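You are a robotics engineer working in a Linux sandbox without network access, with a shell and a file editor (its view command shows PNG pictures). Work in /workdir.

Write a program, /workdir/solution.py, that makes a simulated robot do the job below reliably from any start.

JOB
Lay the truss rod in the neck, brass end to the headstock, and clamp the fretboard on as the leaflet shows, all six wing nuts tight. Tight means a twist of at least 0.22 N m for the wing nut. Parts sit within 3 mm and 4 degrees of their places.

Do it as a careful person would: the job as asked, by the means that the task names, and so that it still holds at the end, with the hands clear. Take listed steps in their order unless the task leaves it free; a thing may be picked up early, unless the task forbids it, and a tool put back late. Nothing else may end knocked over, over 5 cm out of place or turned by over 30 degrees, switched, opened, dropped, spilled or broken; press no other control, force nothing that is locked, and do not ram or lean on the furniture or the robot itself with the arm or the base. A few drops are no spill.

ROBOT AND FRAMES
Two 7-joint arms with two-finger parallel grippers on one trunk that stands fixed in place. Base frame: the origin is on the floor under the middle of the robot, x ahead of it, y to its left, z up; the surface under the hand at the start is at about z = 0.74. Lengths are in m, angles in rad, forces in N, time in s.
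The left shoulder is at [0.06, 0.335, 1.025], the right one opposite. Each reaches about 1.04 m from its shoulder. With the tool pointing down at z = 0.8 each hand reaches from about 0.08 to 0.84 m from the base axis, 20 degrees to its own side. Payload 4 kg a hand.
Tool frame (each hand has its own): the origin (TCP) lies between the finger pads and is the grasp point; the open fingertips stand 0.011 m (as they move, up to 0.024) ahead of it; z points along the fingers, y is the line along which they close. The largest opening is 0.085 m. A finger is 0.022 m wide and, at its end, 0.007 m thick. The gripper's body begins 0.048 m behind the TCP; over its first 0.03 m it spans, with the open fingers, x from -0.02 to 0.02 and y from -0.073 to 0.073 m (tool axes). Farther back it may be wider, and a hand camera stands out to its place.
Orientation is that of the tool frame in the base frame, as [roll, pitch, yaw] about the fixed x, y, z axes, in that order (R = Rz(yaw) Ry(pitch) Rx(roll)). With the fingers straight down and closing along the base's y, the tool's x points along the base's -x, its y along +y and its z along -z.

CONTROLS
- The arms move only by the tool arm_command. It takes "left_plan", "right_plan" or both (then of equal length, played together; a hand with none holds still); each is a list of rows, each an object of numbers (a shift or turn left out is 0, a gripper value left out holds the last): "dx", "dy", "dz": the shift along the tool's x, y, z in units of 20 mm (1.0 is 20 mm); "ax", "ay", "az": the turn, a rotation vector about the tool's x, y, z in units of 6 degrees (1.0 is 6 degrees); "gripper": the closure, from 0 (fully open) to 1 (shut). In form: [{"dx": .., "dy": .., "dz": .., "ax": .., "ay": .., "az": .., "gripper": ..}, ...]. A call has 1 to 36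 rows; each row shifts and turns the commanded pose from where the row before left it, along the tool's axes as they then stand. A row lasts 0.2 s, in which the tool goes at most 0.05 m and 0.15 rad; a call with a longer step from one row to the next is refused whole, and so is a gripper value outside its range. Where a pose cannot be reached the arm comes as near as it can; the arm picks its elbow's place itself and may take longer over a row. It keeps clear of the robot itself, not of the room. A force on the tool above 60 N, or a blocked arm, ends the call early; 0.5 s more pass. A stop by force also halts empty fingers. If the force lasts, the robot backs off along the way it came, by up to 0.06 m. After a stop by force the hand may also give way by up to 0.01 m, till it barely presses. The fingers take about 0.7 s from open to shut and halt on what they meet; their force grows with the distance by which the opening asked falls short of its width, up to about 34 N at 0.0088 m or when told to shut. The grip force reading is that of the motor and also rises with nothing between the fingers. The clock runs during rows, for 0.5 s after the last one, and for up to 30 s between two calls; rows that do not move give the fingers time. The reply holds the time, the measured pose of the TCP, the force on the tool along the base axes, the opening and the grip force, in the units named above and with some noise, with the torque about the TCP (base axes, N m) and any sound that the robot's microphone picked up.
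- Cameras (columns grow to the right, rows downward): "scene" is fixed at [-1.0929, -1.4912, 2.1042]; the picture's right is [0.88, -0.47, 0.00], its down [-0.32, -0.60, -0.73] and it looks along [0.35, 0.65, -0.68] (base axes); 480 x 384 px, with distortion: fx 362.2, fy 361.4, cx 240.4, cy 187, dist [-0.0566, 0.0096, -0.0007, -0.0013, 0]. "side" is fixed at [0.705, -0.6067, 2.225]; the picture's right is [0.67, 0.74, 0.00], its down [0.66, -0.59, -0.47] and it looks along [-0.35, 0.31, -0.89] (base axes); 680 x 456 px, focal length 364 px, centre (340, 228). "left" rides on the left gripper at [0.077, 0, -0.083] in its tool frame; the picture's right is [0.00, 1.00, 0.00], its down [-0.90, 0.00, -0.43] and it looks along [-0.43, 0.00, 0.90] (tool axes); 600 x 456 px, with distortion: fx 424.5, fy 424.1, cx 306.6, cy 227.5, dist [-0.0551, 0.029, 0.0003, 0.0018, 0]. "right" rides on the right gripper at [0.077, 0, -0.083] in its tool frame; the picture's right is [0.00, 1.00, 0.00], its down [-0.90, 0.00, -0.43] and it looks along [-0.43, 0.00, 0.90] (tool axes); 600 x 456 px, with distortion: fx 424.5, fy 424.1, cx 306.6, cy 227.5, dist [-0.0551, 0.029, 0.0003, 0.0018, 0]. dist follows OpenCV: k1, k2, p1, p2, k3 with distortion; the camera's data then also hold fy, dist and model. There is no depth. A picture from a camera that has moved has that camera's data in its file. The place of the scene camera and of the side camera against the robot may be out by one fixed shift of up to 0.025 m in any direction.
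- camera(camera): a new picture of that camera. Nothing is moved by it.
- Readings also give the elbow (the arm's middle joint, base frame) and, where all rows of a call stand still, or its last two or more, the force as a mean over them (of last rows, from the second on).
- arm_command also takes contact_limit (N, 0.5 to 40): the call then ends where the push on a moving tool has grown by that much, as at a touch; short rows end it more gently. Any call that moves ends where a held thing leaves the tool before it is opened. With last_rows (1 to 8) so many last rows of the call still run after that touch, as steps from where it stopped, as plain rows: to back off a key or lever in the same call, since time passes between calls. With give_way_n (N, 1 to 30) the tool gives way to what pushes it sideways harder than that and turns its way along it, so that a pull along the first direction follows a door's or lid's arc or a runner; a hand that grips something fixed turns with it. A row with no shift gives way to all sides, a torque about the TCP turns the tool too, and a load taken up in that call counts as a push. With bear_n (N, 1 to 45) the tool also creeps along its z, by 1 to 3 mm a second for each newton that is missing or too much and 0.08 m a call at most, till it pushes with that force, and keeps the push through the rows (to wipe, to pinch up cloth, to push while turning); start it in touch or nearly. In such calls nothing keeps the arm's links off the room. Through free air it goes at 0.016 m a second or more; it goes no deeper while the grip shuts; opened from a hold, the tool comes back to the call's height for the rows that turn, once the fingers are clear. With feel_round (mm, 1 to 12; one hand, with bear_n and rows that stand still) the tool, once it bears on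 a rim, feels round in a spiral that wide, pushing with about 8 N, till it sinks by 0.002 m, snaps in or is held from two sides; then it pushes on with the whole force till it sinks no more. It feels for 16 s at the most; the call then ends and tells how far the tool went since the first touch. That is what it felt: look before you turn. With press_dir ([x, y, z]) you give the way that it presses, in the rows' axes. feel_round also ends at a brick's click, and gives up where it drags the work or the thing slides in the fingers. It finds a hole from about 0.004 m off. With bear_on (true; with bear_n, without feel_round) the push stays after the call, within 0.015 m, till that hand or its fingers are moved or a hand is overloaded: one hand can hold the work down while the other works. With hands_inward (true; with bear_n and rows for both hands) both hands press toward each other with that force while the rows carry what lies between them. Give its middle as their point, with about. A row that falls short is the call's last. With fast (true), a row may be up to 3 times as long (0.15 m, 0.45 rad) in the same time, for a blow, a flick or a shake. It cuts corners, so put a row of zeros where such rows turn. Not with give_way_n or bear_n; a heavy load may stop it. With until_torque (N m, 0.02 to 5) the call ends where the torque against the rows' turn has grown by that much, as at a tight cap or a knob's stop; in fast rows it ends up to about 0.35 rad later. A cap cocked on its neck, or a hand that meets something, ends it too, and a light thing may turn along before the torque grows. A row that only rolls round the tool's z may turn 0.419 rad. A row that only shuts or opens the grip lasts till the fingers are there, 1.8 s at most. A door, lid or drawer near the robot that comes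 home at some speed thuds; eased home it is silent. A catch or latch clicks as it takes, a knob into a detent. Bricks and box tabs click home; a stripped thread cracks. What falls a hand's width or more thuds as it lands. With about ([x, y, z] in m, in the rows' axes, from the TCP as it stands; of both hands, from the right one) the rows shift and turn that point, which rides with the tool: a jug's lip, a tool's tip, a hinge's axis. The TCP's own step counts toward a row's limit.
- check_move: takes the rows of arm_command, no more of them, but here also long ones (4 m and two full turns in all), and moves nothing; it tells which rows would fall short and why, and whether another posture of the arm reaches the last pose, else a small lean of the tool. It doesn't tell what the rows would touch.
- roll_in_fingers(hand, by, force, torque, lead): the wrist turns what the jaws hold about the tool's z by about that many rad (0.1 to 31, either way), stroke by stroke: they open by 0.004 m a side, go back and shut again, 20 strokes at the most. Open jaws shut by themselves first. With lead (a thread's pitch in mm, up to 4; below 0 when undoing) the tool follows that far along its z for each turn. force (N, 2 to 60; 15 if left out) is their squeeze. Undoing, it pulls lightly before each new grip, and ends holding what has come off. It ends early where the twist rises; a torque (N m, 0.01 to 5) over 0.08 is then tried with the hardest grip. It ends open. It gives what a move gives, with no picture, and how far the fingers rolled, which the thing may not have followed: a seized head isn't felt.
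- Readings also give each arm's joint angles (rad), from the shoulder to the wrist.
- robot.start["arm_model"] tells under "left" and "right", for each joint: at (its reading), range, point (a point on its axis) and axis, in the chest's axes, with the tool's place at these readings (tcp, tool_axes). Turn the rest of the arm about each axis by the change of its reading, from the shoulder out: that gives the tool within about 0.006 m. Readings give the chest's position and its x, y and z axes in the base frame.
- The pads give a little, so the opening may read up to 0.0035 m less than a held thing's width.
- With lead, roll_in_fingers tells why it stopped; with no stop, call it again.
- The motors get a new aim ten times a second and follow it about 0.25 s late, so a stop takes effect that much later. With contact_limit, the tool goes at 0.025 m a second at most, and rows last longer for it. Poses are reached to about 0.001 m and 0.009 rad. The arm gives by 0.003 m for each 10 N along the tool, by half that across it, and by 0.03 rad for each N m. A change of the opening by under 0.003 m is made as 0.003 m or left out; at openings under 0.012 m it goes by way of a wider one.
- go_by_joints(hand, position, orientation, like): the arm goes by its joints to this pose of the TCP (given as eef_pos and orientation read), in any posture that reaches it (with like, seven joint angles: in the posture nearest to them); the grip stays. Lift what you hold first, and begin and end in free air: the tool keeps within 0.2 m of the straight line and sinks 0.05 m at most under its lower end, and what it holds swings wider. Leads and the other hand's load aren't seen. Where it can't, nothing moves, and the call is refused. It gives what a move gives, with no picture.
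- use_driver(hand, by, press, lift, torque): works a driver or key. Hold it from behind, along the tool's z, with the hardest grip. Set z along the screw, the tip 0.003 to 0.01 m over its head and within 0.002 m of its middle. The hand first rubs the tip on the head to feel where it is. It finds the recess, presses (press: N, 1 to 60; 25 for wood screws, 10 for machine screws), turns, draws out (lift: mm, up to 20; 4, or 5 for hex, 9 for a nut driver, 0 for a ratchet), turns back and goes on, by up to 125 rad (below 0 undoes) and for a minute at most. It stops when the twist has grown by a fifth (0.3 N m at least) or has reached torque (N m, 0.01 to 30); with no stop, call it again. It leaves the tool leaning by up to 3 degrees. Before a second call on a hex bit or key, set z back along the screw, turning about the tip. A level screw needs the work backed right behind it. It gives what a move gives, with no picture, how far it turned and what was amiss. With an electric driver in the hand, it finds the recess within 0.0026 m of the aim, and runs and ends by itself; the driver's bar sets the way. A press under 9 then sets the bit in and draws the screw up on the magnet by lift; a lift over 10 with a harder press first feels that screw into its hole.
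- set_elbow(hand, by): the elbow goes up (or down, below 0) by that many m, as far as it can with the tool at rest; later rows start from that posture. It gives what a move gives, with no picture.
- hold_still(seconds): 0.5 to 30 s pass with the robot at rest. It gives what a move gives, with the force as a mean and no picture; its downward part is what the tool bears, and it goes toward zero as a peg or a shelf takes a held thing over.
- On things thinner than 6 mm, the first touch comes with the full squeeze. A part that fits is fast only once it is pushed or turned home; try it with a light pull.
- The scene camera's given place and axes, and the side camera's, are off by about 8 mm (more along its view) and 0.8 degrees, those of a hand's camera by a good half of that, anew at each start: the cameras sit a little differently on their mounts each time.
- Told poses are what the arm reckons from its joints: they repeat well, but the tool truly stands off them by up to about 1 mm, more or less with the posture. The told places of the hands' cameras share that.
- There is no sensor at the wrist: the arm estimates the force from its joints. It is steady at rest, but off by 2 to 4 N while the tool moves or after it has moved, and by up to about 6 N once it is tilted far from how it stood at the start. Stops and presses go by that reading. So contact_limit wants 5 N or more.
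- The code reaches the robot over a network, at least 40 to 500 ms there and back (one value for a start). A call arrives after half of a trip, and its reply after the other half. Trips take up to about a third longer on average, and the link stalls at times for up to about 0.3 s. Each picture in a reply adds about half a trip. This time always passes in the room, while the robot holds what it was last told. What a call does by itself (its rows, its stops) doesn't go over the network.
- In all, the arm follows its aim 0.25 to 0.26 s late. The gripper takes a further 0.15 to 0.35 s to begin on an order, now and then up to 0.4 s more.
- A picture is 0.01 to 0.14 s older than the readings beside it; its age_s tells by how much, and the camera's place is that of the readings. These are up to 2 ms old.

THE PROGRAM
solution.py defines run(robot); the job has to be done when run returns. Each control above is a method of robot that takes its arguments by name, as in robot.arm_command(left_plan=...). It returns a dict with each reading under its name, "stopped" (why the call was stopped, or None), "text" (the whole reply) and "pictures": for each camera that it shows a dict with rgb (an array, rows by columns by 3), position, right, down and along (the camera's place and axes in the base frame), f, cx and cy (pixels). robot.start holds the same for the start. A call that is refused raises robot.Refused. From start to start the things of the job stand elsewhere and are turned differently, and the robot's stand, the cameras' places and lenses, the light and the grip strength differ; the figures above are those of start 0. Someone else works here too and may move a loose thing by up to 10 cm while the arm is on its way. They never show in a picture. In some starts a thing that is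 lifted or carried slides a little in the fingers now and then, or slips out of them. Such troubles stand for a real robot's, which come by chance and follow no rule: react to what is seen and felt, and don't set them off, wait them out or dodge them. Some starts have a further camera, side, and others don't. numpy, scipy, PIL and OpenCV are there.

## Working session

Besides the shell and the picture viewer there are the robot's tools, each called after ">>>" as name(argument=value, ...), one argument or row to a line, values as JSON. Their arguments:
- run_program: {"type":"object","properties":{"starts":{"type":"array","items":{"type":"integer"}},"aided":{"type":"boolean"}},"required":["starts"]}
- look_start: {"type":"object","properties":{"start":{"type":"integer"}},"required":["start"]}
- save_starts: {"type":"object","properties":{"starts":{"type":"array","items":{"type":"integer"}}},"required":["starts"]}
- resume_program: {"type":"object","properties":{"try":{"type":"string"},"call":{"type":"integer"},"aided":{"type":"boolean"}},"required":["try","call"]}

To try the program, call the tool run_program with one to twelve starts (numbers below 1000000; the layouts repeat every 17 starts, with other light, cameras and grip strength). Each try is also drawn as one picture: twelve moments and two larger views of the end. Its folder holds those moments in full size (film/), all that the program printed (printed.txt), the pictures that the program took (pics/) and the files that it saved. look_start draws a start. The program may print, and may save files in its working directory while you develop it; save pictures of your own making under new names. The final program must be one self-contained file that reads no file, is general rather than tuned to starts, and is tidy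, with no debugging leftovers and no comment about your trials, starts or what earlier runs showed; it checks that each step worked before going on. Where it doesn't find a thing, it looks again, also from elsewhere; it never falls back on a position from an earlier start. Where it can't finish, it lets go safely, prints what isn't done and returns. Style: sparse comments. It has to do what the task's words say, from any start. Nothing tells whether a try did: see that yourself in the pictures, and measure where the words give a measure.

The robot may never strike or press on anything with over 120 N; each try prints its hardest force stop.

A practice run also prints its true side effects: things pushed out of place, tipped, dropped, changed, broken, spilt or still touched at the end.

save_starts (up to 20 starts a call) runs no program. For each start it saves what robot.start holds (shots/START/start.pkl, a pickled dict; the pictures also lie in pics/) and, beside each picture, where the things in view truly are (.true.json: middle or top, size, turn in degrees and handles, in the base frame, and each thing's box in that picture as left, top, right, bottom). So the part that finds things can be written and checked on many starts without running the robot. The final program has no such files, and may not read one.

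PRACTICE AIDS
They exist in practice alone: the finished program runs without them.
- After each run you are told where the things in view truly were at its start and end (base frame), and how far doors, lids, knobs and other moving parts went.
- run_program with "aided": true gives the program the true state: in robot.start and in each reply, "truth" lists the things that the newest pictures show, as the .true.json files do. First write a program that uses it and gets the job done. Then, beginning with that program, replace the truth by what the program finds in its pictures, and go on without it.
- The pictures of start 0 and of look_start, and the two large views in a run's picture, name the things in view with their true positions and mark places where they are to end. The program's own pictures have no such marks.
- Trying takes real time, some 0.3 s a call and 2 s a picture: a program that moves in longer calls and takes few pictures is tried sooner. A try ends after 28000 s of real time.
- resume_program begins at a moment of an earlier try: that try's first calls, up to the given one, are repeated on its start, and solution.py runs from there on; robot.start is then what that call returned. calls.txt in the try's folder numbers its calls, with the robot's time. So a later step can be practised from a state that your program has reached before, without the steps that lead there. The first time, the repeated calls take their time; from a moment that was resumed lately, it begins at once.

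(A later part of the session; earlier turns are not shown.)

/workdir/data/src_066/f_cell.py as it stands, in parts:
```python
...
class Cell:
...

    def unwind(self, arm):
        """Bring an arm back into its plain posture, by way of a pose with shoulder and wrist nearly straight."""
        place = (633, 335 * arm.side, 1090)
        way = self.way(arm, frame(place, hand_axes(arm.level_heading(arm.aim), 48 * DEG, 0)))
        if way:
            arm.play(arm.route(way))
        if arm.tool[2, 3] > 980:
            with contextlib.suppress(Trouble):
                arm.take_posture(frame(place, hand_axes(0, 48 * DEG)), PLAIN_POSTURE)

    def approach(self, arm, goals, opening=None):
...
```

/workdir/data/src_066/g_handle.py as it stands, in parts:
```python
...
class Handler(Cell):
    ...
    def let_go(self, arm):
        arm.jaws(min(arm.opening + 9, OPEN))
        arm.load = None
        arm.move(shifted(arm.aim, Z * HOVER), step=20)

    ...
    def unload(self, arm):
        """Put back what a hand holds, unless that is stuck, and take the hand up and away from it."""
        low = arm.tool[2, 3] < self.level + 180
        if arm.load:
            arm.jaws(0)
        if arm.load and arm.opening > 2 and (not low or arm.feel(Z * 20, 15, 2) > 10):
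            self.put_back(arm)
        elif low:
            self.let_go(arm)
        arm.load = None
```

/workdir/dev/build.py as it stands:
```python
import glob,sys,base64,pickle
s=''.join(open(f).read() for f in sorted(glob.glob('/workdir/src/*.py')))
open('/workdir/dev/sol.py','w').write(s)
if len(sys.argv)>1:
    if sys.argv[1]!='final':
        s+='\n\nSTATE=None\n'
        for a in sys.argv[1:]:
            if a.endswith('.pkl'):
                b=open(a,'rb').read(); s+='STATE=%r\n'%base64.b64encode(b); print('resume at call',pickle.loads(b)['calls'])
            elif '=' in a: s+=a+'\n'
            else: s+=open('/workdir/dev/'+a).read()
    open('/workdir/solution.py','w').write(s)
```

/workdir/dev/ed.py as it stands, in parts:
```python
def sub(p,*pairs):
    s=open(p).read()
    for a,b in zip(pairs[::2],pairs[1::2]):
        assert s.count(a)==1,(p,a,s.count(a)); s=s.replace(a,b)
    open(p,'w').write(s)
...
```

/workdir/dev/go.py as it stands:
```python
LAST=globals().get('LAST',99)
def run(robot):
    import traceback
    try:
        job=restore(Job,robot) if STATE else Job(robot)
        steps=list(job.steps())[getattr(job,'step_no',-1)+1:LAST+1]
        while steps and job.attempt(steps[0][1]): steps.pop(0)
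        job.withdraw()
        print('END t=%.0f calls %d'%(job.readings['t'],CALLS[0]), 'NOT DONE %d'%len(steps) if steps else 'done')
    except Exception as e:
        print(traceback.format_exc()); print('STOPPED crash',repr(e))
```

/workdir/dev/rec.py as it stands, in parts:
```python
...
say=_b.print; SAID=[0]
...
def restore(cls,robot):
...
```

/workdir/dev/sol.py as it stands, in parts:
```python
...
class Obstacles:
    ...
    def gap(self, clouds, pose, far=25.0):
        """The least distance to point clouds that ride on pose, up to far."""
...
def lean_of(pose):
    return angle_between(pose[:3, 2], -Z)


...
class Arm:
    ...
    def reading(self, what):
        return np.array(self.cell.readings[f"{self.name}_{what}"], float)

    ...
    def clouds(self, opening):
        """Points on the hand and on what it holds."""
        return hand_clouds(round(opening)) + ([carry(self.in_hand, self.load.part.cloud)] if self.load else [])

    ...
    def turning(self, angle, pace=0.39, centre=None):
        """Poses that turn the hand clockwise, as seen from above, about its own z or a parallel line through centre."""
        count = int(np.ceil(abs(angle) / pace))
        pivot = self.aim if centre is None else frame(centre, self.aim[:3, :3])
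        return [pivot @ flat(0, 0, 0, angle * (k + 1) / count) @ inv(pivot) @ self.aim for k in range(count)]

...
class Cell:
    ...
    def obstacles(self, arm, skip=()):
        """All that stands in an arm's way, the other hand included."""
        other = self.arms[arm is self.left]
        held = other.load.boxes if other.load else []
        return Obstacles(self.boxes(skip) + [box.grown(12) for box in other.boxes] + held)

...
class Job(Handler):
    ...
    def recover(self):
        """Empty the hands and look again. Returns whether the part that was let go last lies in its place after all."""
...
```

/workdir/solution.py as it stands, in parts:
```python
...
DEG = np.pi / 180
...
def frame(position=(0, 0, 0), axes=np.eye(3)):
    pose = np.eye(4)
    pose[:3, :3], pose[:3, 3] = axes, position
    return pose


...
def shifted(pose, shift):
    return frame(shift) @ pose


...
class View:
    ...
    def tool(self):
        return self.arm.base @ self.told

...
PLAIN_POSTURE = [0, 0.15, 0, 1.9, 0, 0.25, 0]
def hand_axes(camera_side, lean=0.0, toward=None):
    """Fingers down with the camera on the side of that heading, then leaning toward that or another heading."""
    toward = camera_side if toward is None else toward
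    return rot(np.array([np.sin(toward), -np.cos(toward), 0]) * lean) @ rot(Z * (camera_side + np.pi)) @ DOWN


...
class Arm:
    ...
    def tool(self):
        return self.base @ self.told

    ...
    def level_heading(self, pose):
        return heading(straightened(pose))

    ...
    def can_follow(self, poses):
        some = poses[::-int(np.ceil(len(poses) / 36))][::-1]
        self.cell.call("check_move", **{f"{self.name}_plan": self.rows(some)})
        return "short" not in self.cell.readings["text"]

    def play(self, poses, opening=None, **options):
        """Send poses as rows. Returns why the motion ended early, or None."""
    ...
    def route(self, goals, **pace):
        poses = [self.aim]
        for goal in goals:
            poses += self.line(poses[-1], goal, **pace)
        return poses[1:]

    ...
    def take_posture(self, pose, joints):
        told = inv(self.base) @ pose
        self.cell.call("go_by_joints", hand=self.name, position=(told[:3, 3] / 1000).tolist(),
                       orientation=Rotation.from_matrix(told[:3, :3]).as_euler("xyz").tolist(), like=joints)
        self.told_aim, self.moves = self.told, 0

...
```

```bash
cd /workdir && grep -n "step 8" -A45 runs/068_start112/log.txt | cut -c1-250 | head -70; sed -n 300,326p runs/068_start112/calls.txt | cut -c1-200
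```

```text
54:## step 8 run_down call 300 t=593
55-  [308] take wing nut [409.02 -59.85 747.93] yaw -177.6 tilt 90.0 left: width 39 open 51 lean 54 twist 1.2 stretch 366 cost 2.3 -> goal tilt 0 lean 36 twist 0.6
56-     got width 38.6
57-   [322] left rows 5 {} -> [394.75 -14.27 794.26] lean 36 miss [ -1.2    0.27 -17.6   -0.11  -0.06   0.07] joints [ 0.56  1.45 -1.34  1.1  -1.83 -2.05  3.06] F [-1.2  2.  -0.2]
58-Setback: the left hand was stopped on its way: the arm fell short.
59-   [324] left rows 5 {} -> [392.25 -12.8  822.26] lean 35 miss [ -2.5    1.47 -17.    -0.4   -0.51  -0.08] joints [ 0.56  1.38 -1.32  1.12 -1.9  -2.05  3.06] F [-0.7  2.2 -0.4]
60-Setback: the left hand was stopped on its way: the arm fell short.
61-   [326] left rows 5 {} -> [390.95 -12.02 839.06] lean 35 miss [ -1.3    0.78 -28.2    0.    -0.33   0.4 ] joints [ 0.56  1.34 -1.3   1.12 -1.93 -2.05  3.06] F [-1.3  2.7  0.6]
62-Setback: the left hand was stopped on its way: the arm fell short.
63-   [328] left rows 5 {} -> [389.35 -10.83 854.97] lean 35 miss [ -1.6    1.18 -29.1   -0.5   -0.52  -0.08] joints [ 0.56  1.3  -1.29  1.13 -1.96 -2.05  3.06] F [0.3 2.5 0.8]
64-Setback: the left hand was stopped on its way: the arm fell short.
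65-   [330] left rows 5 {} -> [387.15  -9.65 870.57] lean 35 miss [ -2.2    1.18 -29.4   -0.06  -0.05   0.54] joints [ 0.56  1.26 -1.27  1.13 -2.   -2.05  3.06] F [-0.3  2.7  0.2]
66-Setback: the left hand was stopped on its way: the arm fell short.
67-   [332] left rows 5 {} -> [385.85  -8.96 879.37] lean 35 miss [ -1.3    0.69 -36.2   -0.39  -0.34   0.  ] joints [ 0.56  1.25 -1.28  1.14 -2.01 -2.06  3.05] F [-0.2  1.6 -0.8]
68-Setback: the left hand was stopped on its way: the arm fell short.
69-   [334] left rows 5 {} -> [385.15  -8.36 886.77] lean 35 miss [ -0.7    0.59 -37.6    0.06   0.    -0.06] joints [ 0.56  1.22 -1.26  1.14 -2.03 -2.05  3.07] F [0.2 1.7 0.5]
70-Setback: the left hand was stopped on its way: the arm fell short.
71-   [336] left rows 5 {} -> [383.35  -7.17 894.47] lean 34 miss [ -1.8    1.19 -37.3   -0.43  -0.54  -0.07] joints [ 0.56  1.21 -1.26  1.15 -2.04 -2.05  3.05] F [0.2 2.1 1.3]
72-Setback: the left hand was stopped on its way: the arm fell short.
73-   [338] left rows 5 {} -> [382.75  -7.38 901.37] lean 34 miss [ -0.6   -0.21 -38.1   -0.     0.05   0.09] joints [ 0.56  1.19 -1.25  1.15 -2.06 -2.05  3.06] F [-0.6  2.1  1.2]
74-Setback: the left hand was stopped on its way: the arm fell short.
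75-   [340] left rows 5 {} -> [382.15  -5.99 908.17] lean 34 miss [ -0.6    1.39 -38.2   -0.06   0.04   0.54] joints [ 0.56  1.18 -1.25  1.14 -2.07 -2.06  3.06] F [-0.9  1.5 -0.8]
76-Setback: the left hand was stopped on its way: the arm fell short.
77-   [342] left rows 5 {} -> [380.75  -5.49 913.87] lean 34 miss [ -1.4    0.49 -39.3   -0.48  -0.6   -0.1 ] joints [ 0.56  1.16 -1.24  1.16 -2.08 -2.05  3.06] F [-1.2  2.8  0.3]
78-Setback: the left hand was stopped on its way: the arm fell short.
79-   [344] left rows 5 {} -> [379.65  -4.6  920.47] lean 34 miss [ -1.1    0.89 -38.4   -0.06   0.09   0.06] joints [ 0.56  1.15 -1.24  1.15 -2.09 -2.06  3.06] F [0.  2.  0.6]
80-Setback: the left hand was stopped on its way: the arm fell short.
81-   [345] left rows 14 {} -> [ 500.34  159.91 1002.92] lean 30 miss [-132.66 -175.09  -87.08   15.4    23.09    7.19] joints [-0.09  1.09 -1.81  1.73 -1.67 -2.05  3.06] F [-2.1  2.   2.7]
82-   [346] unwound left [ 0.56  1.15 -1.24  1.15 -2.09 -2.06  3.06] -> [-0.01  0.15  0.02  1.9  -0.1   0.25  0.12] at [ 633.  336. 1090.]
83-END t=691 calls 348 NOT DONE 17
300 592.7 s hold_still
301 593.1 s check_move
302 597.6 s arm_command
303 598.0 s check_move
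304 602.6 s arm_command
305 603.0 s camera
306 603.6 s check_move
307 606.9 s arm_command
308 607.3 s camera
309 609.6 s check_move
310 613.7 s arm_command
311 614.2 s check_move
312 621.1 s arm_command
313 621.5 s camera
314 625.1 s arm_command
315 627.4 s arm_command
316 629.2 s arm_command
317 629.6 s check_move
318 633.9 s arm_command
319 635.3 s arm_command
320 639.7 s arm_command
321 641.4 s arm_command
322 643.1 s arm_command
323 644.8 s arm_command
324 646.7 s arm_command
325 648.3 s arm_command
326 649.8 s arm_command
```

```bash
cd /workdir && grep -h "unwound\|fell short" runs/06[2-8]_*/log.txt | cut -c1-200 | head -80; grep -c "unwound" runs/06[2-8]_*/log.txt | grep -v ":0"
```

```text
   [246] unwound left [-0.14  0.38  0.59  1.63 -0.23  1.2   0.28] -> [-0.04  0.15 -0.03  1.89 -0.05  0.26  0.06] at [ 633.  336. 1090.]
   [279] unwound right [ 0.58  0.66 -0.42  1.83 -1.72 -0.76  1.14] -> [-0.01  0.15  0.01  1.9  -0.04  0.26  0.05] at [ 633. -335. 1090.]
   [495] unwound right [ 0.86  0.99  0.41  2.01 -2.07  1.24  2.77] -> [ 0.01  0.15  0.04  1.9  -0.08  0.25  0.09] at [ 633. -335. 1091.]
   [235] unwound left [ 0.26  0.64  1.37  1.64 -0.64  1.39  0.7 ] -> [-0.    0.15  0.02  1.89 -0.06  0.26  0.06] at [ 633.  335. 1090.]
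Setback: the right hand was stopped on its way: the arm fell short.
   [236] unwound right [-0.47  0.35  0.13  1.62 -0.05  1.17  0.11] -> [-0.07  0.15 -0.06  1.89 -0.02  0.26  0.04] at [ 633. -335. 1090.]
   [459] unwound left [ 0.36  0.91 -0.77  1.48 -2.54 -1.18  2.67] -> [-0.01  0.15  0.01  1.9  -0.06  0.26  0.07] at [ 634.  335. 1091.]
   [717] unwound left [ 1.02  0.5   0.55  2.4  -2.06  0.31  2.06] -> [-0.04  0.15 -0.02  1.89 -0.04  0.26  0.06] at [ 632.  335. 1090.]
Setback: the right hand was stopped on its way: the arm fell short.
   [339] unwound left [ 1.09  0.52  0.43  2.33 -2.08  0.24  2.06] -> [-0.04  0.15 -0.02  1.9  -0.05  0.25  0.07] at [ 634.  335. 1091.]
   [679] unwound left [ 0.64  0.57  0.73  1.72 -0.44  1.02 -2.13] -> [ 0.    0.15  0.02  1.9  -0.06  0.26  0.07] at [ 633.  335. 1090.]
   [683] unwound left [ 0.01  0.13  0.03  1.85 -0.05  0.32  0.06] -> [-0.    0.15  0.02  1.9  -0.06  0.26  0.07] at [ 633.  335. 1090.]
   [687] unwound left [ 0.01  0.13  0.03  1.85 -0.05  0.32  0.06] -> [ 0.    0.15  0.02  1.9  -0.06  0.26  0.07] at [ 633.  335. 1090.]
   [691] unwound left [ 0.01  0.13  0.03  1.85 -0.05  0.32  0.06] -> [ 0.    0.15  0.02  1.9  -0.06  0.26  0.07] at [ 632.  335. 1090.]
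   [695] unwound left [ 0.01  0.13  0.03  1.85 -0.05  0.32  0.06] -> [-0.    0.15  0.02  1.89 -0.06  0.26  0.07] at [ 634.  335. 1090.]
   [699] unwound left [ 0.01  0.13  0.03  1.85 -0.05  0.32  0.06] -> [ 0.    0.15  0.02  1.9  -0.06  0.26  0.07] at [ 633.  335. 1090.]
   [703] unwound left [ 0.    0.13  0.02  1.85 -0.05  0.32  0.06] -> [-0.    0.15  0.02  1.9  -0.06  0.26  0.07] at [ 633.  335. 1090.]
   [707] unwound left [ 0.01  0.13  0.03  1.85 -0.05  0.32  0.06] -> [ 0.    0.15  0.02  1.9  -0.06  0.26  0.07] at [ 633.  335. 1090.]
   [711] unwound left [ 0.01  0.13  0.03  1.85 -0.05  0.32  0.06] -> [ 0.    0.15  0.02  1.9  -0.06  0.26  0.07] at [ 633.  335. 1090.]
   [715] unwound left [ 0.01  0.13  0.03  1.85 -0.05  0.32  0.06] -> [-0.    0.15  0.02  1.9  -0.06  0.26  0.07] at [ 632.  335. 1090.]
   [719] unwound left [ 0.01  0.13  0.03  1.85 -0.05  0.32  0.06] -> [-0.    0.15  0.02  1.9  -0.06  0.25  0.07] at [ 633.  335. 1090.]
   [723] unwound left [ 0.01  0.13  0.03  1.85 -0.05  0.32  0.06] -> [-0.01  0.15  0.01  1.89 -0.07  0.26  0.08] at [ 633.  335. 1090.]
   [438] unwound left [ 0.    0.42  0.81  1.63  2.82 -1.23 -2.77] -> [-0.03  0.15 -0.02  1.9  -0.02  0.26  0.03] at [ 632.  335. 1090.]
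   [548] unwound left [ 0.28  1.02 -1.16  1.65 -2.15 -1.33  3.06] -> [-0.19  1.32 -2.02  1.91 -1.57 -2.04  3.06] at [493. 159. 952.]
   [566] unwound left [-1.3   1.03 -1.77  1.59 -2.12 -1.72  2.25] -> [-0.04  0.15 -0.02  1.9  -0.02  0.26  0.03] at [ 633.  335. 1090.]
Setback: the right hand was stopped on its way: the arm fell short.
   [384] unwound left [ 0.2   0.88 -0.26  2.13  1.28 -0.7  -0.1 ] -> [-0.07  0.15 -0.06  1.89 -0.01  0.26  0.02] at [ 634.  335. 1090.]
   [355] unwound left [ 1.07  0.51  0.4   2.32 -2.05  0.23  2.04] -> [-0.    0.15  0.02  1.9  -0.06  0.25  0.07] at [ 633.  335. 1091.]
   [506] unwound left [ 0.22  0.58  1.26  1.64 -0.57  1.35  0.63] -> [-0.04  0.15 -0.03  1.89 -0.04  0.26  0.05] at [ 633.  335. 1090.]
   [539] unwound right [ 0.33  0.91 -0.8   1.49 -2.52 -1.19  2.65] -> [-0.01  0.15  0.01  1.89 -0.06  0.26  0.07] at [ 633. -334. 1090.]
   [183] unwound right [ 0.4   0.64 -0.27  2.31 -0.17 -0.7   0.25] -> [-0.03  0.15 -0.02  1.89 -0.01  0.26  0.02] at [ 633. -334. 1090.]
   [361] unwound right [-0.34  0.35  0.3   1.62 -0.11  1.18  0.16] -> [-0.01  0.15  0.01  1.89 -0.07  0.26  0.08] at [ 634. -336. 1090.]
   [270] unwound right [ 0.53  0.79 -0.66  1.69 -1.67 -0.98  1.15] -> [-0.04  0.15 -0.02  1.89 -0.07  0.26  0.09] at [ 633. -335. 1090.]
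   [324] unwound right [ 1.06  0.51  0.38  2.32 -2.11  0.22  2.1 ] -> [-0.03  0.15 -0.01  1.89 -0.04  0.26  0.05] at [ 633. -335. 1090.]
   [302] unwound left [-0.37  0.36  0.27  1.62 -0.1   1.18  0.16] -> [-0.04  0.15 -0.02  1.9  -0.05  0.25  0.06] at [ 633.  335. 1090.]
   [522] unwound right [-0.02  0.72 -0.5   1.48  0.04  0.91 -1.9 ] -> [-0.08  0.15 -0.07  1.9  -0.03  0.25  0.04] at [ 633. -335. 1090.]
   [956] unwound left [ 0.01  0.43  0.83  1.62 -0.33  1.24  0.39] -> [-0.01  0.15  0.    1.89 -0.04  0.26  0.05] at [ 633.  335. 1090.]
   [1015] unwound left [-0.17  0.38  0.55  1.62 -0.21  1.2   0.26] -> [-0.05  0.15 -0.04  1.89 -0.03  0.26  0.04] at [ 633.  336. 1089.]
   [1060] unwound left [-0.41  0.35  0.2   1.61 -0.07  1.18  0.13] -> [-0.09  0.15 -0.08  1.89 -0.02  0.26  0.04] at [ 633.  335. 1090.]
   [543] unwound left [ 0.2   0.89 -0.75  1.49 -2.6  -1.14  2.35] -> [-0.05  0.15 -0.04  1.89 -0.04  0.26  0.05] at [ 633.  335. 1090.]
   [685] unwound left [ 0.35  0.91 -0.79  1.5  -2.52 -1.17  2.65] -> [-0.03  0.15 -0.01  1.9  -0.06  0.25  0.07] at [ 633.  335. 1090.]
   [3] unwound right [ 2.09 -0.67  1.36  1.63  0.66  1.66  2.41] -> [-0.03  0.15 -0.01  1.9  -0.05  0.25  0.05] at [ 633. -335. 1090.]
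   [332] unwound right [ 0.84  0.99  0.37  2.01 -2.08  1.22  2.8 ] -> [-0.03  0.15 -0.01  1.89 -0.07  0.26  0.08] at [ 633. -335. 1090.]
   [400] unwound right [ 0.62  0.95  0.06  2.   -2.05  0.99  2.92] -> [-0.01  0.15  0.01  1.89 -0.05  0.26  0.07] at [ 633. -335. 1090.]
   [693] unwound left [ 0.28  0.72  1.5   1.64 -0.73  1.47  0.79] -> [-0.02  0.15  0.01  1.9  -0.07  0.26  0.08] at [ 633.  335. 1089.]
   [740] unwound right [-0.07  1.08  1.17  2.26 -2.1   1.64  2.43] -> [ 0.01  0.15  0.03  1.9  -0.04  0.26  0.05] at [ 632. -335. 1090.]
   [401] unwound left [-0.44  1.62 -1.33  2.12  2.06  0.37 -0.36] -> [-0.04  0.15 -0.03  1.89 -0.02  0.26  0.03] at [ 633.  335. 1090.]
   [426] unwound left [ 0.35  0.91 -0.79  1.48 -2.52 -1.18  2.66] -> [ 0.02  0.15  0.04  1.89 -0.07  0.26  0.08] at [ 633.  335. 1090.]
   [532] unwound left [ 0.34  0.92 -0.81  1.48 -2.51 -1.19  2.64] -> [-0.    0.15  0.02  1.89 -0.07  0.26  0.09] at [ 633.  335. 1090.]
   [439] unwound left [ 1.07  0.51  0.39  2.32 -2.09  0.22  2.07] -> [ 0.02  0.15  0.04  1.9  -0.07  0.26  0.07] at [ 633.  335. 1091.]
   [343] unwound right [ 0.34  0.91 -0.81  1.5  -2.51 -1.18  2.64] -> [-0.    0.15  0.02  1.89 -0.08  0.26  0.1 ] at [ 634. -335. 1090.]
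   [288] unwound left [-0.24  0.36  0.45  1.63 -0.17  1.19  0.22] -> [-0.05  0.15 -0.04  1.9  -0.01  0.26  0.02] at [ 633.  336. 1090.]
   [539] unwound right [ 0.34  0.92 -0.81  1.49 -2.51 -1.19  2.65] -> [-0.01  0.15  0.01  1.9  -0.05  0.25  0.06] at [ 633. -335. 1090.]
   [311] unwound left [ 0.28  0.87 -0.14  2.13  1.29 -0.8  -0.12] -> [-0.09  0.15 -0.08  1.89  0.03  0.26 -0.01] at [ 633.  335. 1090.]
   [351] unwound right [ 1.07  0.51  0.41  2.32 -2.05  0.23  2.04] -> [-0.01  0.15  0.01  1.89 -0.09  0.26  0.1 ] at [ 633. -335. 1090.]
   [530] unwound left [ 0.34  0.92 -0.82  1.48 -2.51 -1.2   2.64] -> [-0.02  0.15  0.    1.89 -0.06  0.26  0.07] at [ 633.  335. 1090.]
   [417] unwound left [ 1.15  0.53  0.49  2.33 -2.01  0.27  1.99] -> [-0.05  0.15 -0.03  1.9  -0.04  0.25  0.05] at [ 633.  335. 1090.]
   [233] unwound left [ 0.15  0.51  1.1   1.63 -0.47  1.29  0.53] -> [-0.04  0.15 -0.03  1.89 -0.05  0.27  0.06] at [ 633.  335. 1091.]
   [414] unwound left [ 1.07  0.5   0.39  2.33 -2.1   0.23  2.09] -> [-0.02  0.15 -0.01  1.9  -0.06  0.25  0.07] at [ 632.  335. 1090.]
   [286] unwound right [ 0.31  0.62 -0.34  1.44 -2.78 -1.05  2.05] -> [-0.05  0.15 -0.03  1.9  -0.07  0.25  0.09] at [ 633. -335. 1090.]
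   [523] unwound left [ 0.35  0.91 -0.79  1.48 -2.52 -1.19  2.66] -> [ 0.01  0.15  0.04  1.9  -0.07  0.25  0.08] at [ 633.  335. 1090.]
   [277] unwound right [ 1.2   0.76  0.35  1.56 -2.46 -0.54  1.61] -> [-0.04  0.15 -0.02  1.9  -0.05  0.25  0.07] at [ 634. -335. 1090.]
   [371] unwound right [ 0.6   0.95  0.04  2.   -2.04  0.98  2.92] -> [-0.04  0.15 -0.03  1.89 -0.04  0.27  0.05] at [ 633. -335. 1090.]
   [377] unwound left [-0.44  1.6  -1.31  2.12  2.07  0.34 -0.39] -> [-0.05  0.15 -0.04  1.9  -0.    0.26  0.01] at [ 633.  334. 1090.]
   [385] unwound left [ 1.06  0.51  0.4   2.32 -2.04  0.24  2.04] -> [-0.05  0.15 -0.03  1.9  -0.07  0.26  0.08] at [ 634.  335. 1091.]
   [106] unwound left [-0.09  0.39  0.66  1.63 -0.26  1.21  0.32] -> [-0.03  0.15 -0.02  1.89 -0.05  0.26  0.06] at [ 633.  335. 1090.]
   [363] unwound left [ 0.31  0.94 -0.88  1.49 -2.44 -1.21  2.6 ] -> [ 0.    0.15  0.02  1.89 -0.07  0.27  0.07] at [ 633.  335. 1090.]
   [544] unwound left [ 1.11  0.52  0.46  2.33 -2.01  0.26  2.  ] -> [-0.03  0.15 -0.01  1.9  -0.02  0.25  0.04] at [ 633.  335. 1090.]
   [518] unwound left [ 0.28  0.73  1.5   1.63 -0.73  1.48  0.78] -> [-0.01  0.15  0.    1.89 -0.02  0.26  0.03] at [ 633.  335. 1090.]
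   [626] unwound left [ 0.2   0.88 -0.27  2.13  1.28 -0.7  -0.09] -> [-0.04  0.15 -0.03  1.89 -0.04  0.26  0.06] at [ 633.  336. 1089.]
   [412] unwound right [ 1.08  0.51  0.4   2.32 -2.02  0.22  2.01] -> [ 0.01  0.15  0.04  1.9  -0.07  0.25  0.08] at [ 633. -335. 1090.]
   [386] unwound left [-0.84  0.39 -0.4   1.6   0.16  1.19 -0.1 ] -> [-0.07  0.15 -0.06  1.89 -0.01  0.26  0.03] at [ 633.  335. 1090.]
   [600] unwound left [ 0.26  0.66  1.4   1.64 -0.66  1.41  0.72] -> [-0.    0.15  0.02  1.89 -0.05  0.26  0.06] at [ 633.  335. 1090.]
   [909] unwound left [ 1.58  1.01  0.69  1.98 -2.78  0.72  2.33] -> [-0.04  0.15 -0.03  1.89 -0.04  0.26  0.05] at [ 633.  335. 1090.]
   [166] unwound right [-0.21  0.5  -0.17  2.32 -2.06  0.48  2.76] -> [-0.    0.15  0.02  1.89 -0.09  0.26  0.1 ] at [ 633. -335. 1090.]
Setback: the left hand was stopped on its way: the arm fell short.
Setback: the left hand was stopped on its way: the arm fell short.
Setback: the left hand was stopped on its way: the arm fell short.
Setback: the left hand was stopped on its way: the arm fell short.
Setback: the left hand was stopped on its way: the arm fell short.
runs/062_start61/log.txt:2
runs/062_start63/log.txt:1
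runs/062_start64/log.txt:1
runs/062_start65/log.txt:1
runs/064_start67/log.txt:2
runs/064_start69/log.txt:13
runs/064_start70/log.txt:3
runs/064_start71/log.txt:1
runs/064_start72/log.txt:1
runs/064_start73/log.txt:2
runs/064_start76/log.txt:2
runs/064_start77/log.txt:2
runs/064_start78/log.txt:1
runs/065_start1/log.txt:4
runs/066_start79/log.txt:2
runs/066_start80/log.txt:5
runs/066_start81/log.txt:1
runs/066_start82/log.txt:1
runs/066_start83/log.txt:1
runs/066_start84/log.txt:1
runs/066_start85/log.txt:1
runs/066_start86/log.txt:2
runs/066_start88/log.txt:1
runs/067_start100/log.txt:2
runs/067_start101/log.txt:1
runs/067_start92/log.txt:2
runs/067_start94/log.txt:2
runs/067_start97/log.txt:2
runs/067_start98/log.txt:1
runs/068_start103/log.txt:1
runs/068_start105/log.txt:3
runs/068_start106/log.txt:2
runs/068_start107/log.txt:1
runs/068_start108/log.txt:3
runs/068_start109/log.txt:1
runs/068_start112/log.txt:1
runs/068_start114/log.txt:2
```

```bash
cd /workdir && python3 - <<'E'
import sys; sys.path.insert(0,'dev')
from ed import *
sub('src/f_cell.py','''        way = self.way(arm, frame(place, hand_axes(arm.level_heading(arm.aim), 48 * DEG, 0)))
        if way:
            arm.play(arm.route(way))
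        if arm.tool[2, 3] > 980:
            with contextlib.suppress(Trouble):
                arm.take_posture(frame(place, hand_axes(0, 48 * DEG)), PLAIN_POSTURE)
''','''        for again in range(6):
            way = self.way(arm, frame(place, hand_axes(arm.level_heading(arm.aim), 48 * DEG, 0)))
            if way and arm.can_follow(arm.route(way)):
                arm.play(arm.route(way))
            else:
                # An arm at its stops strays from its way, and gains a little height with each try.
                arm.play(arm.route(way if way and again % 2 else [shifted(arm.aim, Z * 100)]), contact_limit=12)
            if arm.tool[2, 3] > 980:
                with contextlib.suppress(Trouble):
                    arm.take_posture(frame(place, hand_axes(0, 48 * DEG)), PLAIN_POSTURE)
                return
''')
sub('src/g_handle.py','''        elif low:
            self.let_go(arm)
''','''        elif low:
            with contextlib.suppress(Trouble):
                self.let_go(arm)
''')
E
python3 dev/build.py LAST=9 rec.py runs/068_start112/ck_08.pkl go.py && grep -n "LAST" solution.py | head
```

```text
resume at call 300
2169:LAST=9
2260:LASTFIT=[None]
2264:        LASTFIT[0]=f(*a,**k); return LASTFIT[0]
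2271:wrap_method(Handler,'locate',lambda s,b,r,t:(not r or LASTFIT[0][1]<.7 or norm(t.middle-b)>8) and print('   [%d] locate %s %s share %.2f at %s moved %.1f'%(CALLS[0],t.part.name,r,LASTFIT[0][1],t.middle.round(),norm(t.middle-b))),lambda s,t:t.middle)
2274:wrap_method(Job,'seated',lambda s,b,r,t,goal,sl:print('   [%d] seated %s %s share %.2f off %.1f %s'%(CALLS[0],t.part.name,r,LASTFIT[0][1],t.part.apart(LASTFIT[0][0],goal),(difference(LASTFIT[0][0],goal)*_D).round(1))))
2278:wrap_method(Job,'review',lambda s,b,r,n:print('> review nut: kept %s %s share %.2f'%(n in s.things,desc(n.pose),LASTFIT[0][1])))
2284:LAST=globals().get('LAST',99)
2289:        steps=list(job.steps())[getattr(job,'step_no',-1)+1:LAST+1]
```

>>> resume_program(
  try="068_start112",
  call=300,
)

```text
start 112: the program ran to its end; ended at 828 s after 85 calls; force stops 0; side effects: none; picture: runs/071_start112/film.png
truly, at the start (base frame, m): blue truss rod middle [0.761, 0.236, 0.745], turned -89.0 degrees; slotted rosewood fretboard middle [0.69, 0.275, 0.76], turned -86.0 degrees; long maple caul middle [0.668, -0.257, 0.752], turned -91.0 degrees; brass locating pin middle [0.582, -0.336, 0.766], turned -87.0 degrees; brass locating pin middle [0.584, -0.392, 0.766], turned -87.0 degrees; red clamp bar middle [0.754, -0.082, 0.746], turned -3.0 degrees; red clamp bar middle [0.919, -0.335, 0.746], turned -35.0 degrees; red clamp bar middle [0.548, -0.504, 0.746], turned 78.0 degrees; wing nut middle [0.409, -0.048, 0.748], turned -178.0 degrees; wing nut middle [0.327, -0.165, 0.748], turned 129.0 degrees; wing nut middle [0.363, -0.305, 0.748], turned 60.0 degrees; wing nut middle [0.797, -0.289, 0.748], turned -64.0 degrees; wing nut middle [0.738, -0.237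, 0.748], turned 134.0 degrees; wing nut middle [0.734, -0.329, 0.748], turned -72.0 degrees; neck clamping jig middle [0.557, 0.09, 0.79], turned -90.0 degrees; wing nut board middle [0.535, -0.367, 0.75], turned -87.0 degrees
truly, at the end (base frame, m): blue truss rod middle [0.557, 0.014, 0.783], turned -90.0 degrees; slotted rosewood fretboard middle [0.557, 0.005, 0.791], turned -90.0 degrees; long maple caul middle [0.557, 0.006, 0.806], turned -90.0 degrees; red clamp bar middle [0.557, -0.146, 0.824], turned -90.0 degrees; red clamp bar middle [0.558, 0.005, 0.824], turned -90.0 degrees; red clamp bar middle [0.556, 0.156, 0.824], turned 90.0 degrees; wing nut middle [0.51, -0.145, 0.841], turned -91.0 degrees; wing nut middle [0.327, -0.165, 0.748], turned 129.0 degrees; wing nut middle [0.363, -0.305, 0.748], turned 60.0 degrees; wing nut middle [0.738, -0.237, 0.748], turned 134.0 degrees; black speed knob middle [0.429, 0.711, 0.747], turned -90.0 degrees; short tone bar middle [0.432, -0.708, 0.747], turned 2.0 degrees; black speed knob middle [0.367, 0.723, 0.747], turned -90.0 degrees; long tone bar middle [0.442, -0.752, 0.747], turned -1.0 degrees; knurled thumb bolt middle [0.617, 0.675, 0.762], turned -90.0 degrees; hardware board middle [0.562, 0.735, 0.75], turned -90.0 degrees
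END t=828 calls 385 done [385]
```

```bash
cd /workdir && cut -c1-250 runs/071_start112/log.txt
```

```text
## step 8 run_down call 301 t=594
  [311] take wing nut [408.87 -60.16 747.75] yaw -178.0 tilt 90.0 left: width 39 open 51 lean 54 twist 1.2 stretch 368 cost 2.3 -> goal tilt 0 lean 36 twist 0.6
     got width 38.6
   [335] unwound right [ 1.18  0.54  0.55  2.33 -2.    0.3   1.98] -> [-0.03  0.15 -0.01  1.9  -0.05  0.25  0.07] at [ 633. -335. 1090.]
  [343] take wing nut [396.53  -3.15 739.39] yaw -0.4 tilt 0.0 right: width 17 open 29 lean 0 twist 2.4 stretch 475 cost 0.8 -> goal tilt 0 lean 0 twist 0.1
     got width 16.8
   [354] in hand, 1 views: share 0.84 slid 0.3 [-0.1 -0.1  0.1 -0.   0.3 -0. ]
END t=828 calls 385 done
```

```bash
cd /workdir && cat > dev/x12.py <<'E'
VERBOSE=1
def run(robot):
    job=restore(Job,robot); arm=job.left; arm.told_aim=arm.told; arm.load=None; job.right.told_aim=job.right.told
    def st(n): say(n,arm.tool[:3,3].round(),'lean %.0f head %.0f'%(lean_of(arm.tool)/DEG,arm.level_heading(arm.tool)/DEG),arm.reading('joint angles'),arm.reading('elbow'),job.readings['t'])
    st('start')
    job.recover(); st('recovered')
E
python3 dev/build.py rec.py runs/068_start112/ck_08.pkl go.py x12.py
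```

```text
resume at call 300
```

>>> resume_program(
  try="068_start112",
  call=322,
)

```text
start 112: the program ran to its end; ended at 723 s after 47 calls; force stops 0; side effects: none; picture: runs/072_start112/film.png
truly, at the start (base frame, m): blue truss rod middle [0.761, 0.236, 0.745], turned -89.0 degrees; slotted rosewood fretboard middle [0.69, 0.275, 0.76], turned -86.0 degrees; long maple caul middle [0.668, -0.257, 0.752], turned -91.0 degrees; brass locating pin middle [0.582, -0.336, 0.766], turned -87.0 degrees; brass locating pin middle [0.584, -0.392, 0.766], turned -87.0 degrees; red clamp bar middle [0.754, -0.082, 0.746], turned -3.0 degrees; red clamp bar middle [0.919, -0.335, 0.746], turned -35.0 degrees; red clamp bar middle [0.548, -0.504, 0.746], turned 78.0 degrees; wing nut middle [0.409, -0.048, 0.748], turned -178.0 degrees; wing nut middle [0.327, -0.165, 0.748], turned 129.0 degrees; wing nut middle [0.363, -0.305, 0.748], turned 60.0 degrees; wing nut middle [0.797, -0.289, 0.748], turned -64.0 degrees; wing nut middle [0.738, -0.237, 0.748], turned 134.0 degrees; wing nut middle [0.734, -0.329, 0.748], turned -72.0 degrees; neck clamping jig middle [0.557, 0.09, 0.79], turned -90.0 degrees; wing nut board middle [0.535, -0.367, 0.75], turned -87.0 degrees
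truly, at the end (base frame, m): slotted rosewood fretboard middle [0.557, 0.005, 0.791], turned -90.0 degrees; long maple caul middle [0.557, 0.006, 0.806], turned -90.0 degrees; red clamp bar middle [0.557, -0.144, 0.824], turned -90.0 degrees; red clamp bar middle [0.558, 0.005, 0.824], turned -90.0 degrees; red clamp bar middle [0.556, 0.156, 0.824], turned 90.0 degrees; wing nut middle [0.396, -0.001, 0.75], turned -180.0 degrees; wing nut middle [0.363, -0.305, 0.748], turned 60.0 degrees; wing nut middle [0.738, -0.237, 0.748], turned 134.0 degrees; amber switch tip middle [0.542, 0.685, 0.758], turned -90.0 degrees; black speed knob middle [0.429, 0.711, 0.747], turned -90.0 degrees; black speed knob middle [0.367, 0.723, 0.747], turned -90.0 degrees; knurled thumb bolt middle [0.617, 0.675, 0.762], turned -90.0 degrees; black speed knob middle [0.429, 0.773, 0.747], turned -90.0 degrees; hardware board middle [0.562, 0.735, 0.75], turned -90.0 degrees; wing nut board middle [0.535, -0.366, 0.75], turned -87.0 degrees; black speed knob middle [0.367, 0.785, 0.747], turned -90.0 degrees
start [395. -14. 794.] lean 36 head -90 [ 0.56  1.45 -1.34  1.1  -1.83 -2.05  3.06] [0.42 0.12 1.08] 643.1
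recovered [430. 558. 990.] lean 0 head 29 [-0.48  0.35  0.11  1.62 -0.05  1.18  0.1 ] [0.19 0.4  1.42] 722.5
```

```bash
cd /workdir && cut -c1-250 runs/072_start112/log.txt
```

```text
   [301] left rows 2 {} -> [394.75 -13.97 795.16] lean 36 miss [-0.    0.2   0.9   0.11  0.   -0.  ] joints [ 0.56  1.45 -1.34  1.1  -1.83 -2.05  3.06] F [-0.5  2.6 -1.2]
   [302] left rows 5 {} -> [392.25 -12.7  822.26] lean 35 miss [ -2.5    1.47 -17.    -0.4   -0.47  -0.05] joints [ 0.56  1.38 -1.32  1.12 -1.9  -2.05  3.06] F [-0.7  2.2 -0.4]
   [303] vetoed: left (row 8: joint 6, 7 at its end (1 is at the shoulder); short by 0.018 m and 0.035 rad; another postur
   [304] left rows 5 {'contact_limit': 12} -> [390.45 -11.92 842.46] lean 35 miss [ -1.8    0.78 -79.8    0.01  -0.46   0.47] joints [ 0.56  1.33 -1.3   1.12 -1.94 -2.05  3.06] F [-0.7  2.1 -0.5]
   [305] vetoed: left (row 8: joint 6, 7 at its end (1 is at the shoulder); short by 0.02 m and 0.035 rad; another posture
   [306] left rows 15 {'contact_limit': 12} -> [509.93 160.45 964.22] lean 30 miss [-123.07 -174.55 -125.78   16.04   23.82    7.72] joints [-0.08  1.18 -1.78  1.76 -1.6  -2.05  3.06] F [-1.3  1.1  2. ]
   [307] vetoed: left (row 1: joint 6, 7 at its end (1 is at the shoulder); short by 0.007 m and 0.017 rad; another postur
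   [308] left rows 5 {'contact_limit': 12} -> [507.23 160.24 976.12] lean 30 miss [ -2.7   -0.21 -88.1   -0.46  -0.65  -0.06] joints [-0.08  1.16 -1.79  1.76 -1.62 -2.05  3.06] F [-0.5  1.8  0.7]
   [309] vetoed: left (row 1: joint 6, 7 at its end (1 is at the shoulder); short by 0.008 m and 0.017 rad; another postur
   [310] left rows 9 {'contact_limit': 12} -> [509.63 166.84 979.42] lean 30 miss [-123.37 -168.16 -110.58   15.42   22.96    7.53] joints [-0.11  1.15 -1.8   1.77 -1.62 -2.05  3.06] F [-0.1  0.7 -0.2]
   [311] vetoed: left (row 1: joint 6, 7 at its end (1 is at the shoulder); short by 0.008 m and 0.017 rad; another postur
   [312] left rows 5 {'contact_limit': 12} -> [508.33 166.83 985.52] lean 30 miss [ -1.3   -0.01 -93.9    0.05  -0.49  -0.03] joints [-0.11  1.14 -1.8   1.76 -1.63 -2.05  3.06] F [-0.6  2.1 -0.2]
   [313] unwound left [ 0.56  1.38 -1.32  1.12 -1.9  -2.05  3.06] -> [-0.02  0.15 -0.    1.9  -0.1   0.25  0.11] at [ 633.  335. 1090.]
   [315] left rows 13 {} -> [ 467.79   88.94 1053.35] lean 5 miss [ 0.42 -0.44  0.04  0.2   0.18  0.3 ] joints [ 0.39  0.34 -0.21  1.43  0.08  1.29 -0.06] F [0.8 1.4 0.8]
   [319] left rows 10 {} -> [ 759.36  131.84 1061.98] lean 19 miss [ 0.76  1.43 -1.04  0.1   0.29  0.14] joints [ 0.25  0.84 -0.09  0.57  0.07  1.39 -0.01] F [-0.8  1.2 -0.6]
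   [323] left rows 11 {} -> [ 758.22  459.84 1062.48] lean 20 miss [-0.34  0.1  -0.54 -0.17  0.14  0.05] joints [-0.19  0.78 -0.01  0.71 -0.    1.32  0.01] F [0.9 0.3 0.6]
   [327] left rows 10 {} -> [ 473.11  485.54 1053.62] lean 6 miss [-0.73 -1.6   0.3   0.16 -0.02  0.37] joints [-0.33  0.26  0.04  1.54 -0.01  1.25  0.01] F [0.7 1.9 0.5]
   [331] left rows 5 {} -> [429.65 558.57 989.99] lean 0 miss [-0.35 -1.43 -0.01 -0.23 -0.15 -0.02] joints [-0.48  0.35  0.11  1.62 -0.05  1.18  0.1 ] F [2.3 0.4 1.2]
   [333] right rows 14 {} -> [ 467.11  -89.2  1052.58] lean 5 miss [-0.26  0.18 -0.73 -0.36  0.07  0.13] joints [ 1.18  0.43  0.98  1.47 -0.39  1.35  0.36] F [ 0.7 -3.2  0.7]
   [337] right rows 10 {} -> [ 758.19 -130.4  1062.77] lean 20 miss [-0.42  0.01 -0.24 -0.15  0.15 -0.18] joints [ 0.51  0.89  0.87  0.62 -0.73  1.46  0.24] F [-2.7 -2.2  0.6]
   [341] right rows 11 {} -> [ 758.95 -459.9  1062.08] lean 19 miss [ 0.39 -0.16 -0.93  0.43  0.22  0.2 ] joints [ 0.1   0.85  0.93  0.74 -0.77  1.43  0.3 ] F [-0.2 -2.3 -0.9]
   [345] right rows 10 {} -> [ 473.43 -487.   1052.71] lean 6 miss [-0.41  0.14 -0.6   0.06 -0.38  0.17] joints [ 0.45  0.4   1.19  1.58 -0.42  1.33  0.43] F [-1.8 -2.3 -1.5]
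   [347] stock boar(539,-367,745) nut(396,-1,750) nut(738,-238,750) nut(736,-330,750) nut(798,-288,750) nut(327,-166,750) nut(362,-305,750)
```

```bash
cd /workdir && cat > dev/x13.py <<'E'
VERBOSE=1
def run(robot):
    job=restore(Job,robot); arm=job.left; arm.told_aim=arm.told; arm.load=None; job.right.told_aim=job.right.told
    def st(n): say(n,arm.tool[:3,3].round(),'lean %.0f head %.0f'%(lean_of(arm.tool)/DEG,arm.level_heading(arm.tool)/DEG),arm.reading('joint angles'),arm.reading('elbow'),job.readings['t'])
    st('start')
    place=(633,335,1090)
    for k in range(3):
        arm.play(arm.route([shifted(arm.aim,Z*100)]),contact_limit=12); st('rise')
        poses=arm.turning(-arm.reading('joint angles')[6]/3,0.13)
        say('gap',[round(job.obstacles(arm).gap(arm.clouds(arm.opening),p)) for p in poses])
        arm.play(poses,contact_limit=12); st('roll')
        w=job.way(arm,frame(place, hand_axes(arm.level_heading(arm.aim), 48 * DEG, 0)))
        ok=w and arm.can_follow(arm.route(w)); say(bool(w),ok,job.readings['text'][:150])
        if ok:
            arm.play(arm.route(w)); st('way'); break
E
python3 dev/build.py rec.py runs/068_start112/ck_08.pkl go.py x13.py
```

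```text
resume at call 300
```

>>> resume_program(
  try="068_start112",
  call=322,
)

```text
start 112: the program ran to its end; ended at 652 s after 4 calls; force stops 0; side effects: none; picture: runs/073_start112/film.png
truly, at the start (base frame, m): blue truss rod middle [0.761, 0.236, 0.745], turned -89.0 degrees; slotted rosewood fretboard middle [0.69, 0.275, 0.76], turned -86.0 degrees; long maple caul middle [0.668, -0.257, 0.752], turned -91.0 degrees; brass locating pin middle [0.582, -0.336, 0.766], turned -87.0 degrees; brass locating pin middle [0.584, -0.392, 0.766], turned -87.0 degrees; red clamp bar middle [0.754, -0.082, 0.746], turned -3.0 degrees; red clamp bar middle [0.919, -0.335, 0.746], turned -35.0 degrees; red clamp bar middle [0.548, -0.504, 0.746], turned 78.0 degrees; wing nut middle [0.409, -0.048, 0.748], turned -178.0 degrees; wing nut middle [0.327, -0.165, 0.748], turned 129.0 degrees; wing nut middle [0.363, -0.305, 0.748], turned 60.0 degrees; wing nut middle [0.797, -0.289, 0.748], turned -64.0 degrees; wing nut middle [0.738, -0.237, 0.748], turned 134.0 degrees; wing nut middle [0.734, -0.329, 0.748], turned -72.0 degrees; neck clamping jig middle [0.557, 0.09, 0.79], turned -90.0 degrees; wing nut board middle [0.535, -0.367, 0.75], turned -87.0 degrees
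truly, at the end (base frame, m): slotted rosewood fretboard middle [0.557, 0.005, 0.791], turned -90.0 degrees; long maple caul middle [0.557, 0.006, 0.806], turned -90.0 degrees; red clamp bar middle [0.557, -0.144, 0.824], turned -90.0 degrees; red clamp bar middle [0.558, 0.005, 0.824], turned -90.0 degrees; red clamp bar middle [0.556, 0.156, 0.824], turned 90.0 degrees; wing nut middle [0.396, -0.001, 0.75], turned -180.0 degrees; wing nut middle [0.327, -0.165, 0.748], turned 129.0 degrees; wing nut middle [0.363, -0.305, 0.748], turned 60.0 degrees; wing nut middle [0.738, -0.237, 0.748], turned 134.0 degrees; short tone bar middle [0.432, -0.708, 0.747], turned 2.0 degrees; short brace middle [0.567, -0.664, 0.745], turned 0.0 degrees; long tone bar middle [0.442, -0.752, 0.747], turned -1.0 degrees; wing nut board middle [0.535, -0.366, 0.75], turned -87.0 degrees; red-marked cross brace middle [0.497, -0.798, 0.747], turned 0.0 degrees; fretboard rest middle [0.69, 0.275, 0.748], turned -86.0 degrees; neck clamping jig middle [0.557, 0.09, 0.79], turned -90.0 degrees
start [395. -14. 794.] lean 36 head -90 [ 0.56  1.45 -1.34  1.1  -1.83 -2.05  3.06] [0.42 0.12 1.08] 643.1
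rise [393. -13. 815.] lean 36 head -90 [ 0.57  1.4  -1.32  1.11 -1.88 -2.05  3.06] [0.41 0.12 1.1 ] 644.9
gap [25, 25, 25, 23, 22, 19, 16, 14]
roll [393. -14. 815.] lean 36 head -31 [ 0.65  1.21 -0.9   1.11 -2.19 -1.82  2.18] [0.38 0.1  1.18] 647.5
True True every row is in reach
way [ 632.  337. 1088.] lean 48 head -31 [-1.01  0.54 -1.45  1.87 -1.83 -0.67  2.61] [0.16 0.51 1.39] 651.8
```

```bash
cd /workdir && python3 - <<'E'
import sys; sys.path.insert(0,'dev')
from ed import *
sub('src/f_cell.py','''            else:
                # An arm at its stops strays from its way, and gains a little height with each try.
                arm.play(arm.route(way if way and again % 2 else [shifted(arm.aim, Z * 100)]), contact_limit=12)
''','''            elif way and again % 2:
                arm.play(arm.route(way), contact_limit=12)
            else:
                self.ease(arm)
''','''    def unwind(self, arm):
''','''    def ease(self, arm):
        """Free an arm whose wrist is at its stops: lift it as far as it goes, and turn its last joint back."""
        arm.play(arm.route([shifted(arm.aim, Z * 100)]), contact_limit=12)
        obstacles, clouds = self.obstacles(arm), arm.clouds(arm.opening)
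        roll = arm.turning(-arm.reading("joint angles")[6] / 3, 0.13)
        arm.play(list(itertools.takewhile(lambda pose: obstacles.gap(clouds, pose) > 10, roll)), contact_limit=12)

    def unwind(self, arm):
''')
E
python3 dev/build.py rec.py runs/068_start112/ck_08.pkl go.py x12.py
```

```text
resume at call 300
```

>>> resume_program(
  try="068_start112",
  call=322,
)

```text
start 112: the program ran to its end; ended at 713 s after 42 calls; force stops 0; side effects: none; picture: runs/074_start112/film.png
truly, at the start (base frame, m): blue truss rod middle [0.761, 0.236, 0.745], turned -89.0 degrees; slotted rosewood fretboard middle [0.69, 0.275, 0.76], turned -86.0 degrees; long maple caul middle [0.668, -0.257, 0.752], turned -91.0 degrees; brass locating pin middle [0.582, -0.336, 0.766], turned -87.0 degrees; brass locating pin middle [0.584, -0.392, 0.766], turned -87.0 degrees; red clamp bar middle [0.754, -0.082, 0.746], turned -3.0 degrees; red clamp bar middle [0.919, -0.335, 0.746], turned -35.0 degrees; red clamp bar middle [0.548, -0.504, 0.746], turned 78.0 degrees; wing nut middle [0.409, -0.048, 0.748], turned -178.0 degrees; wing nut middle [0.327, -0.165, 0.748], turned 129.0 degrees; wing nut middle [0.363, -0.305, 0.748], turned 60.0 degrees; wing nut middle [0.797, -0.289, 0.748], turned -64.0 degrees; wing nut middle [0.738, -0.237, 0.748], turned 134.0 degrees; wing nut middle [0.734, -0.329, 0.748], turned -72.0 degrees; neck clamping jig middle [0.557, 0.09, 0.79], turned -90.0 degrees; wing nut board middle [0.535, -0.367, 0.75], turned -87.0 degrees
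truly, at the end (base frame, m): slotted rosewood fretboard middle [0.557, 0.005, 0.791], turned -90.0 degrees; long maple caul middle [0.557, 0.006, 0.806], turned -90.0 degrees; red clamp bar middle [0.557, -0.144, 0.824], turned -90.0 degrees; red clamp bar middle [0.558, 0.005, 0.824], turned -90.0 degrees; red clamp bar middle [0.556, 0.156, 0.824], turned 90.0 degrees; wing nut middle [0.396, -0.001, 0.75], turned -180.0 degrees; wing nut middle [0.363, -0.305, 0.748], turned 60.0 degrees; wing nut middle [0.738, -0.237, 0.748], turned 134.0 degrees; amber switch tip middle [0.542, 0.685, 0.758], turned -90.0 degrees; black speed knob middle [0.429, 0.711, 0.747], turned -90.0 degrees; black speed knob middle [0.367, 0.723, 0.747], turned -90.0 degrees; knurled switch nut middle [0.542, 0.73, 0.76], turned -90.0 degrees; knurled thumb bolt middle [0.617, 0.675, 0.762], turned -90.0 degrees; black speed knob middle [0.429, 0.773, 0.747], turned -90.0 degrees; hardware board middle [0.562, 0.735, 0.75], turned -90.0 degrees; wing nut board middle [0.535, -0.366, 0.75], turned -87.0 degrees
start [395. -14. 794.] lean 36 head -90 [ 0.56  1.45 -1.34  1.1  -1.83 -2.05  3.06] [0.42 0.12 1.08] 643.1
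recovered [430. 560. 991.] lean 0 head 29 [-0.48  0.35  0.11  1.61 -0.04  1.18  0.1 ] [0.19 0.4  1.42] 712.6
```

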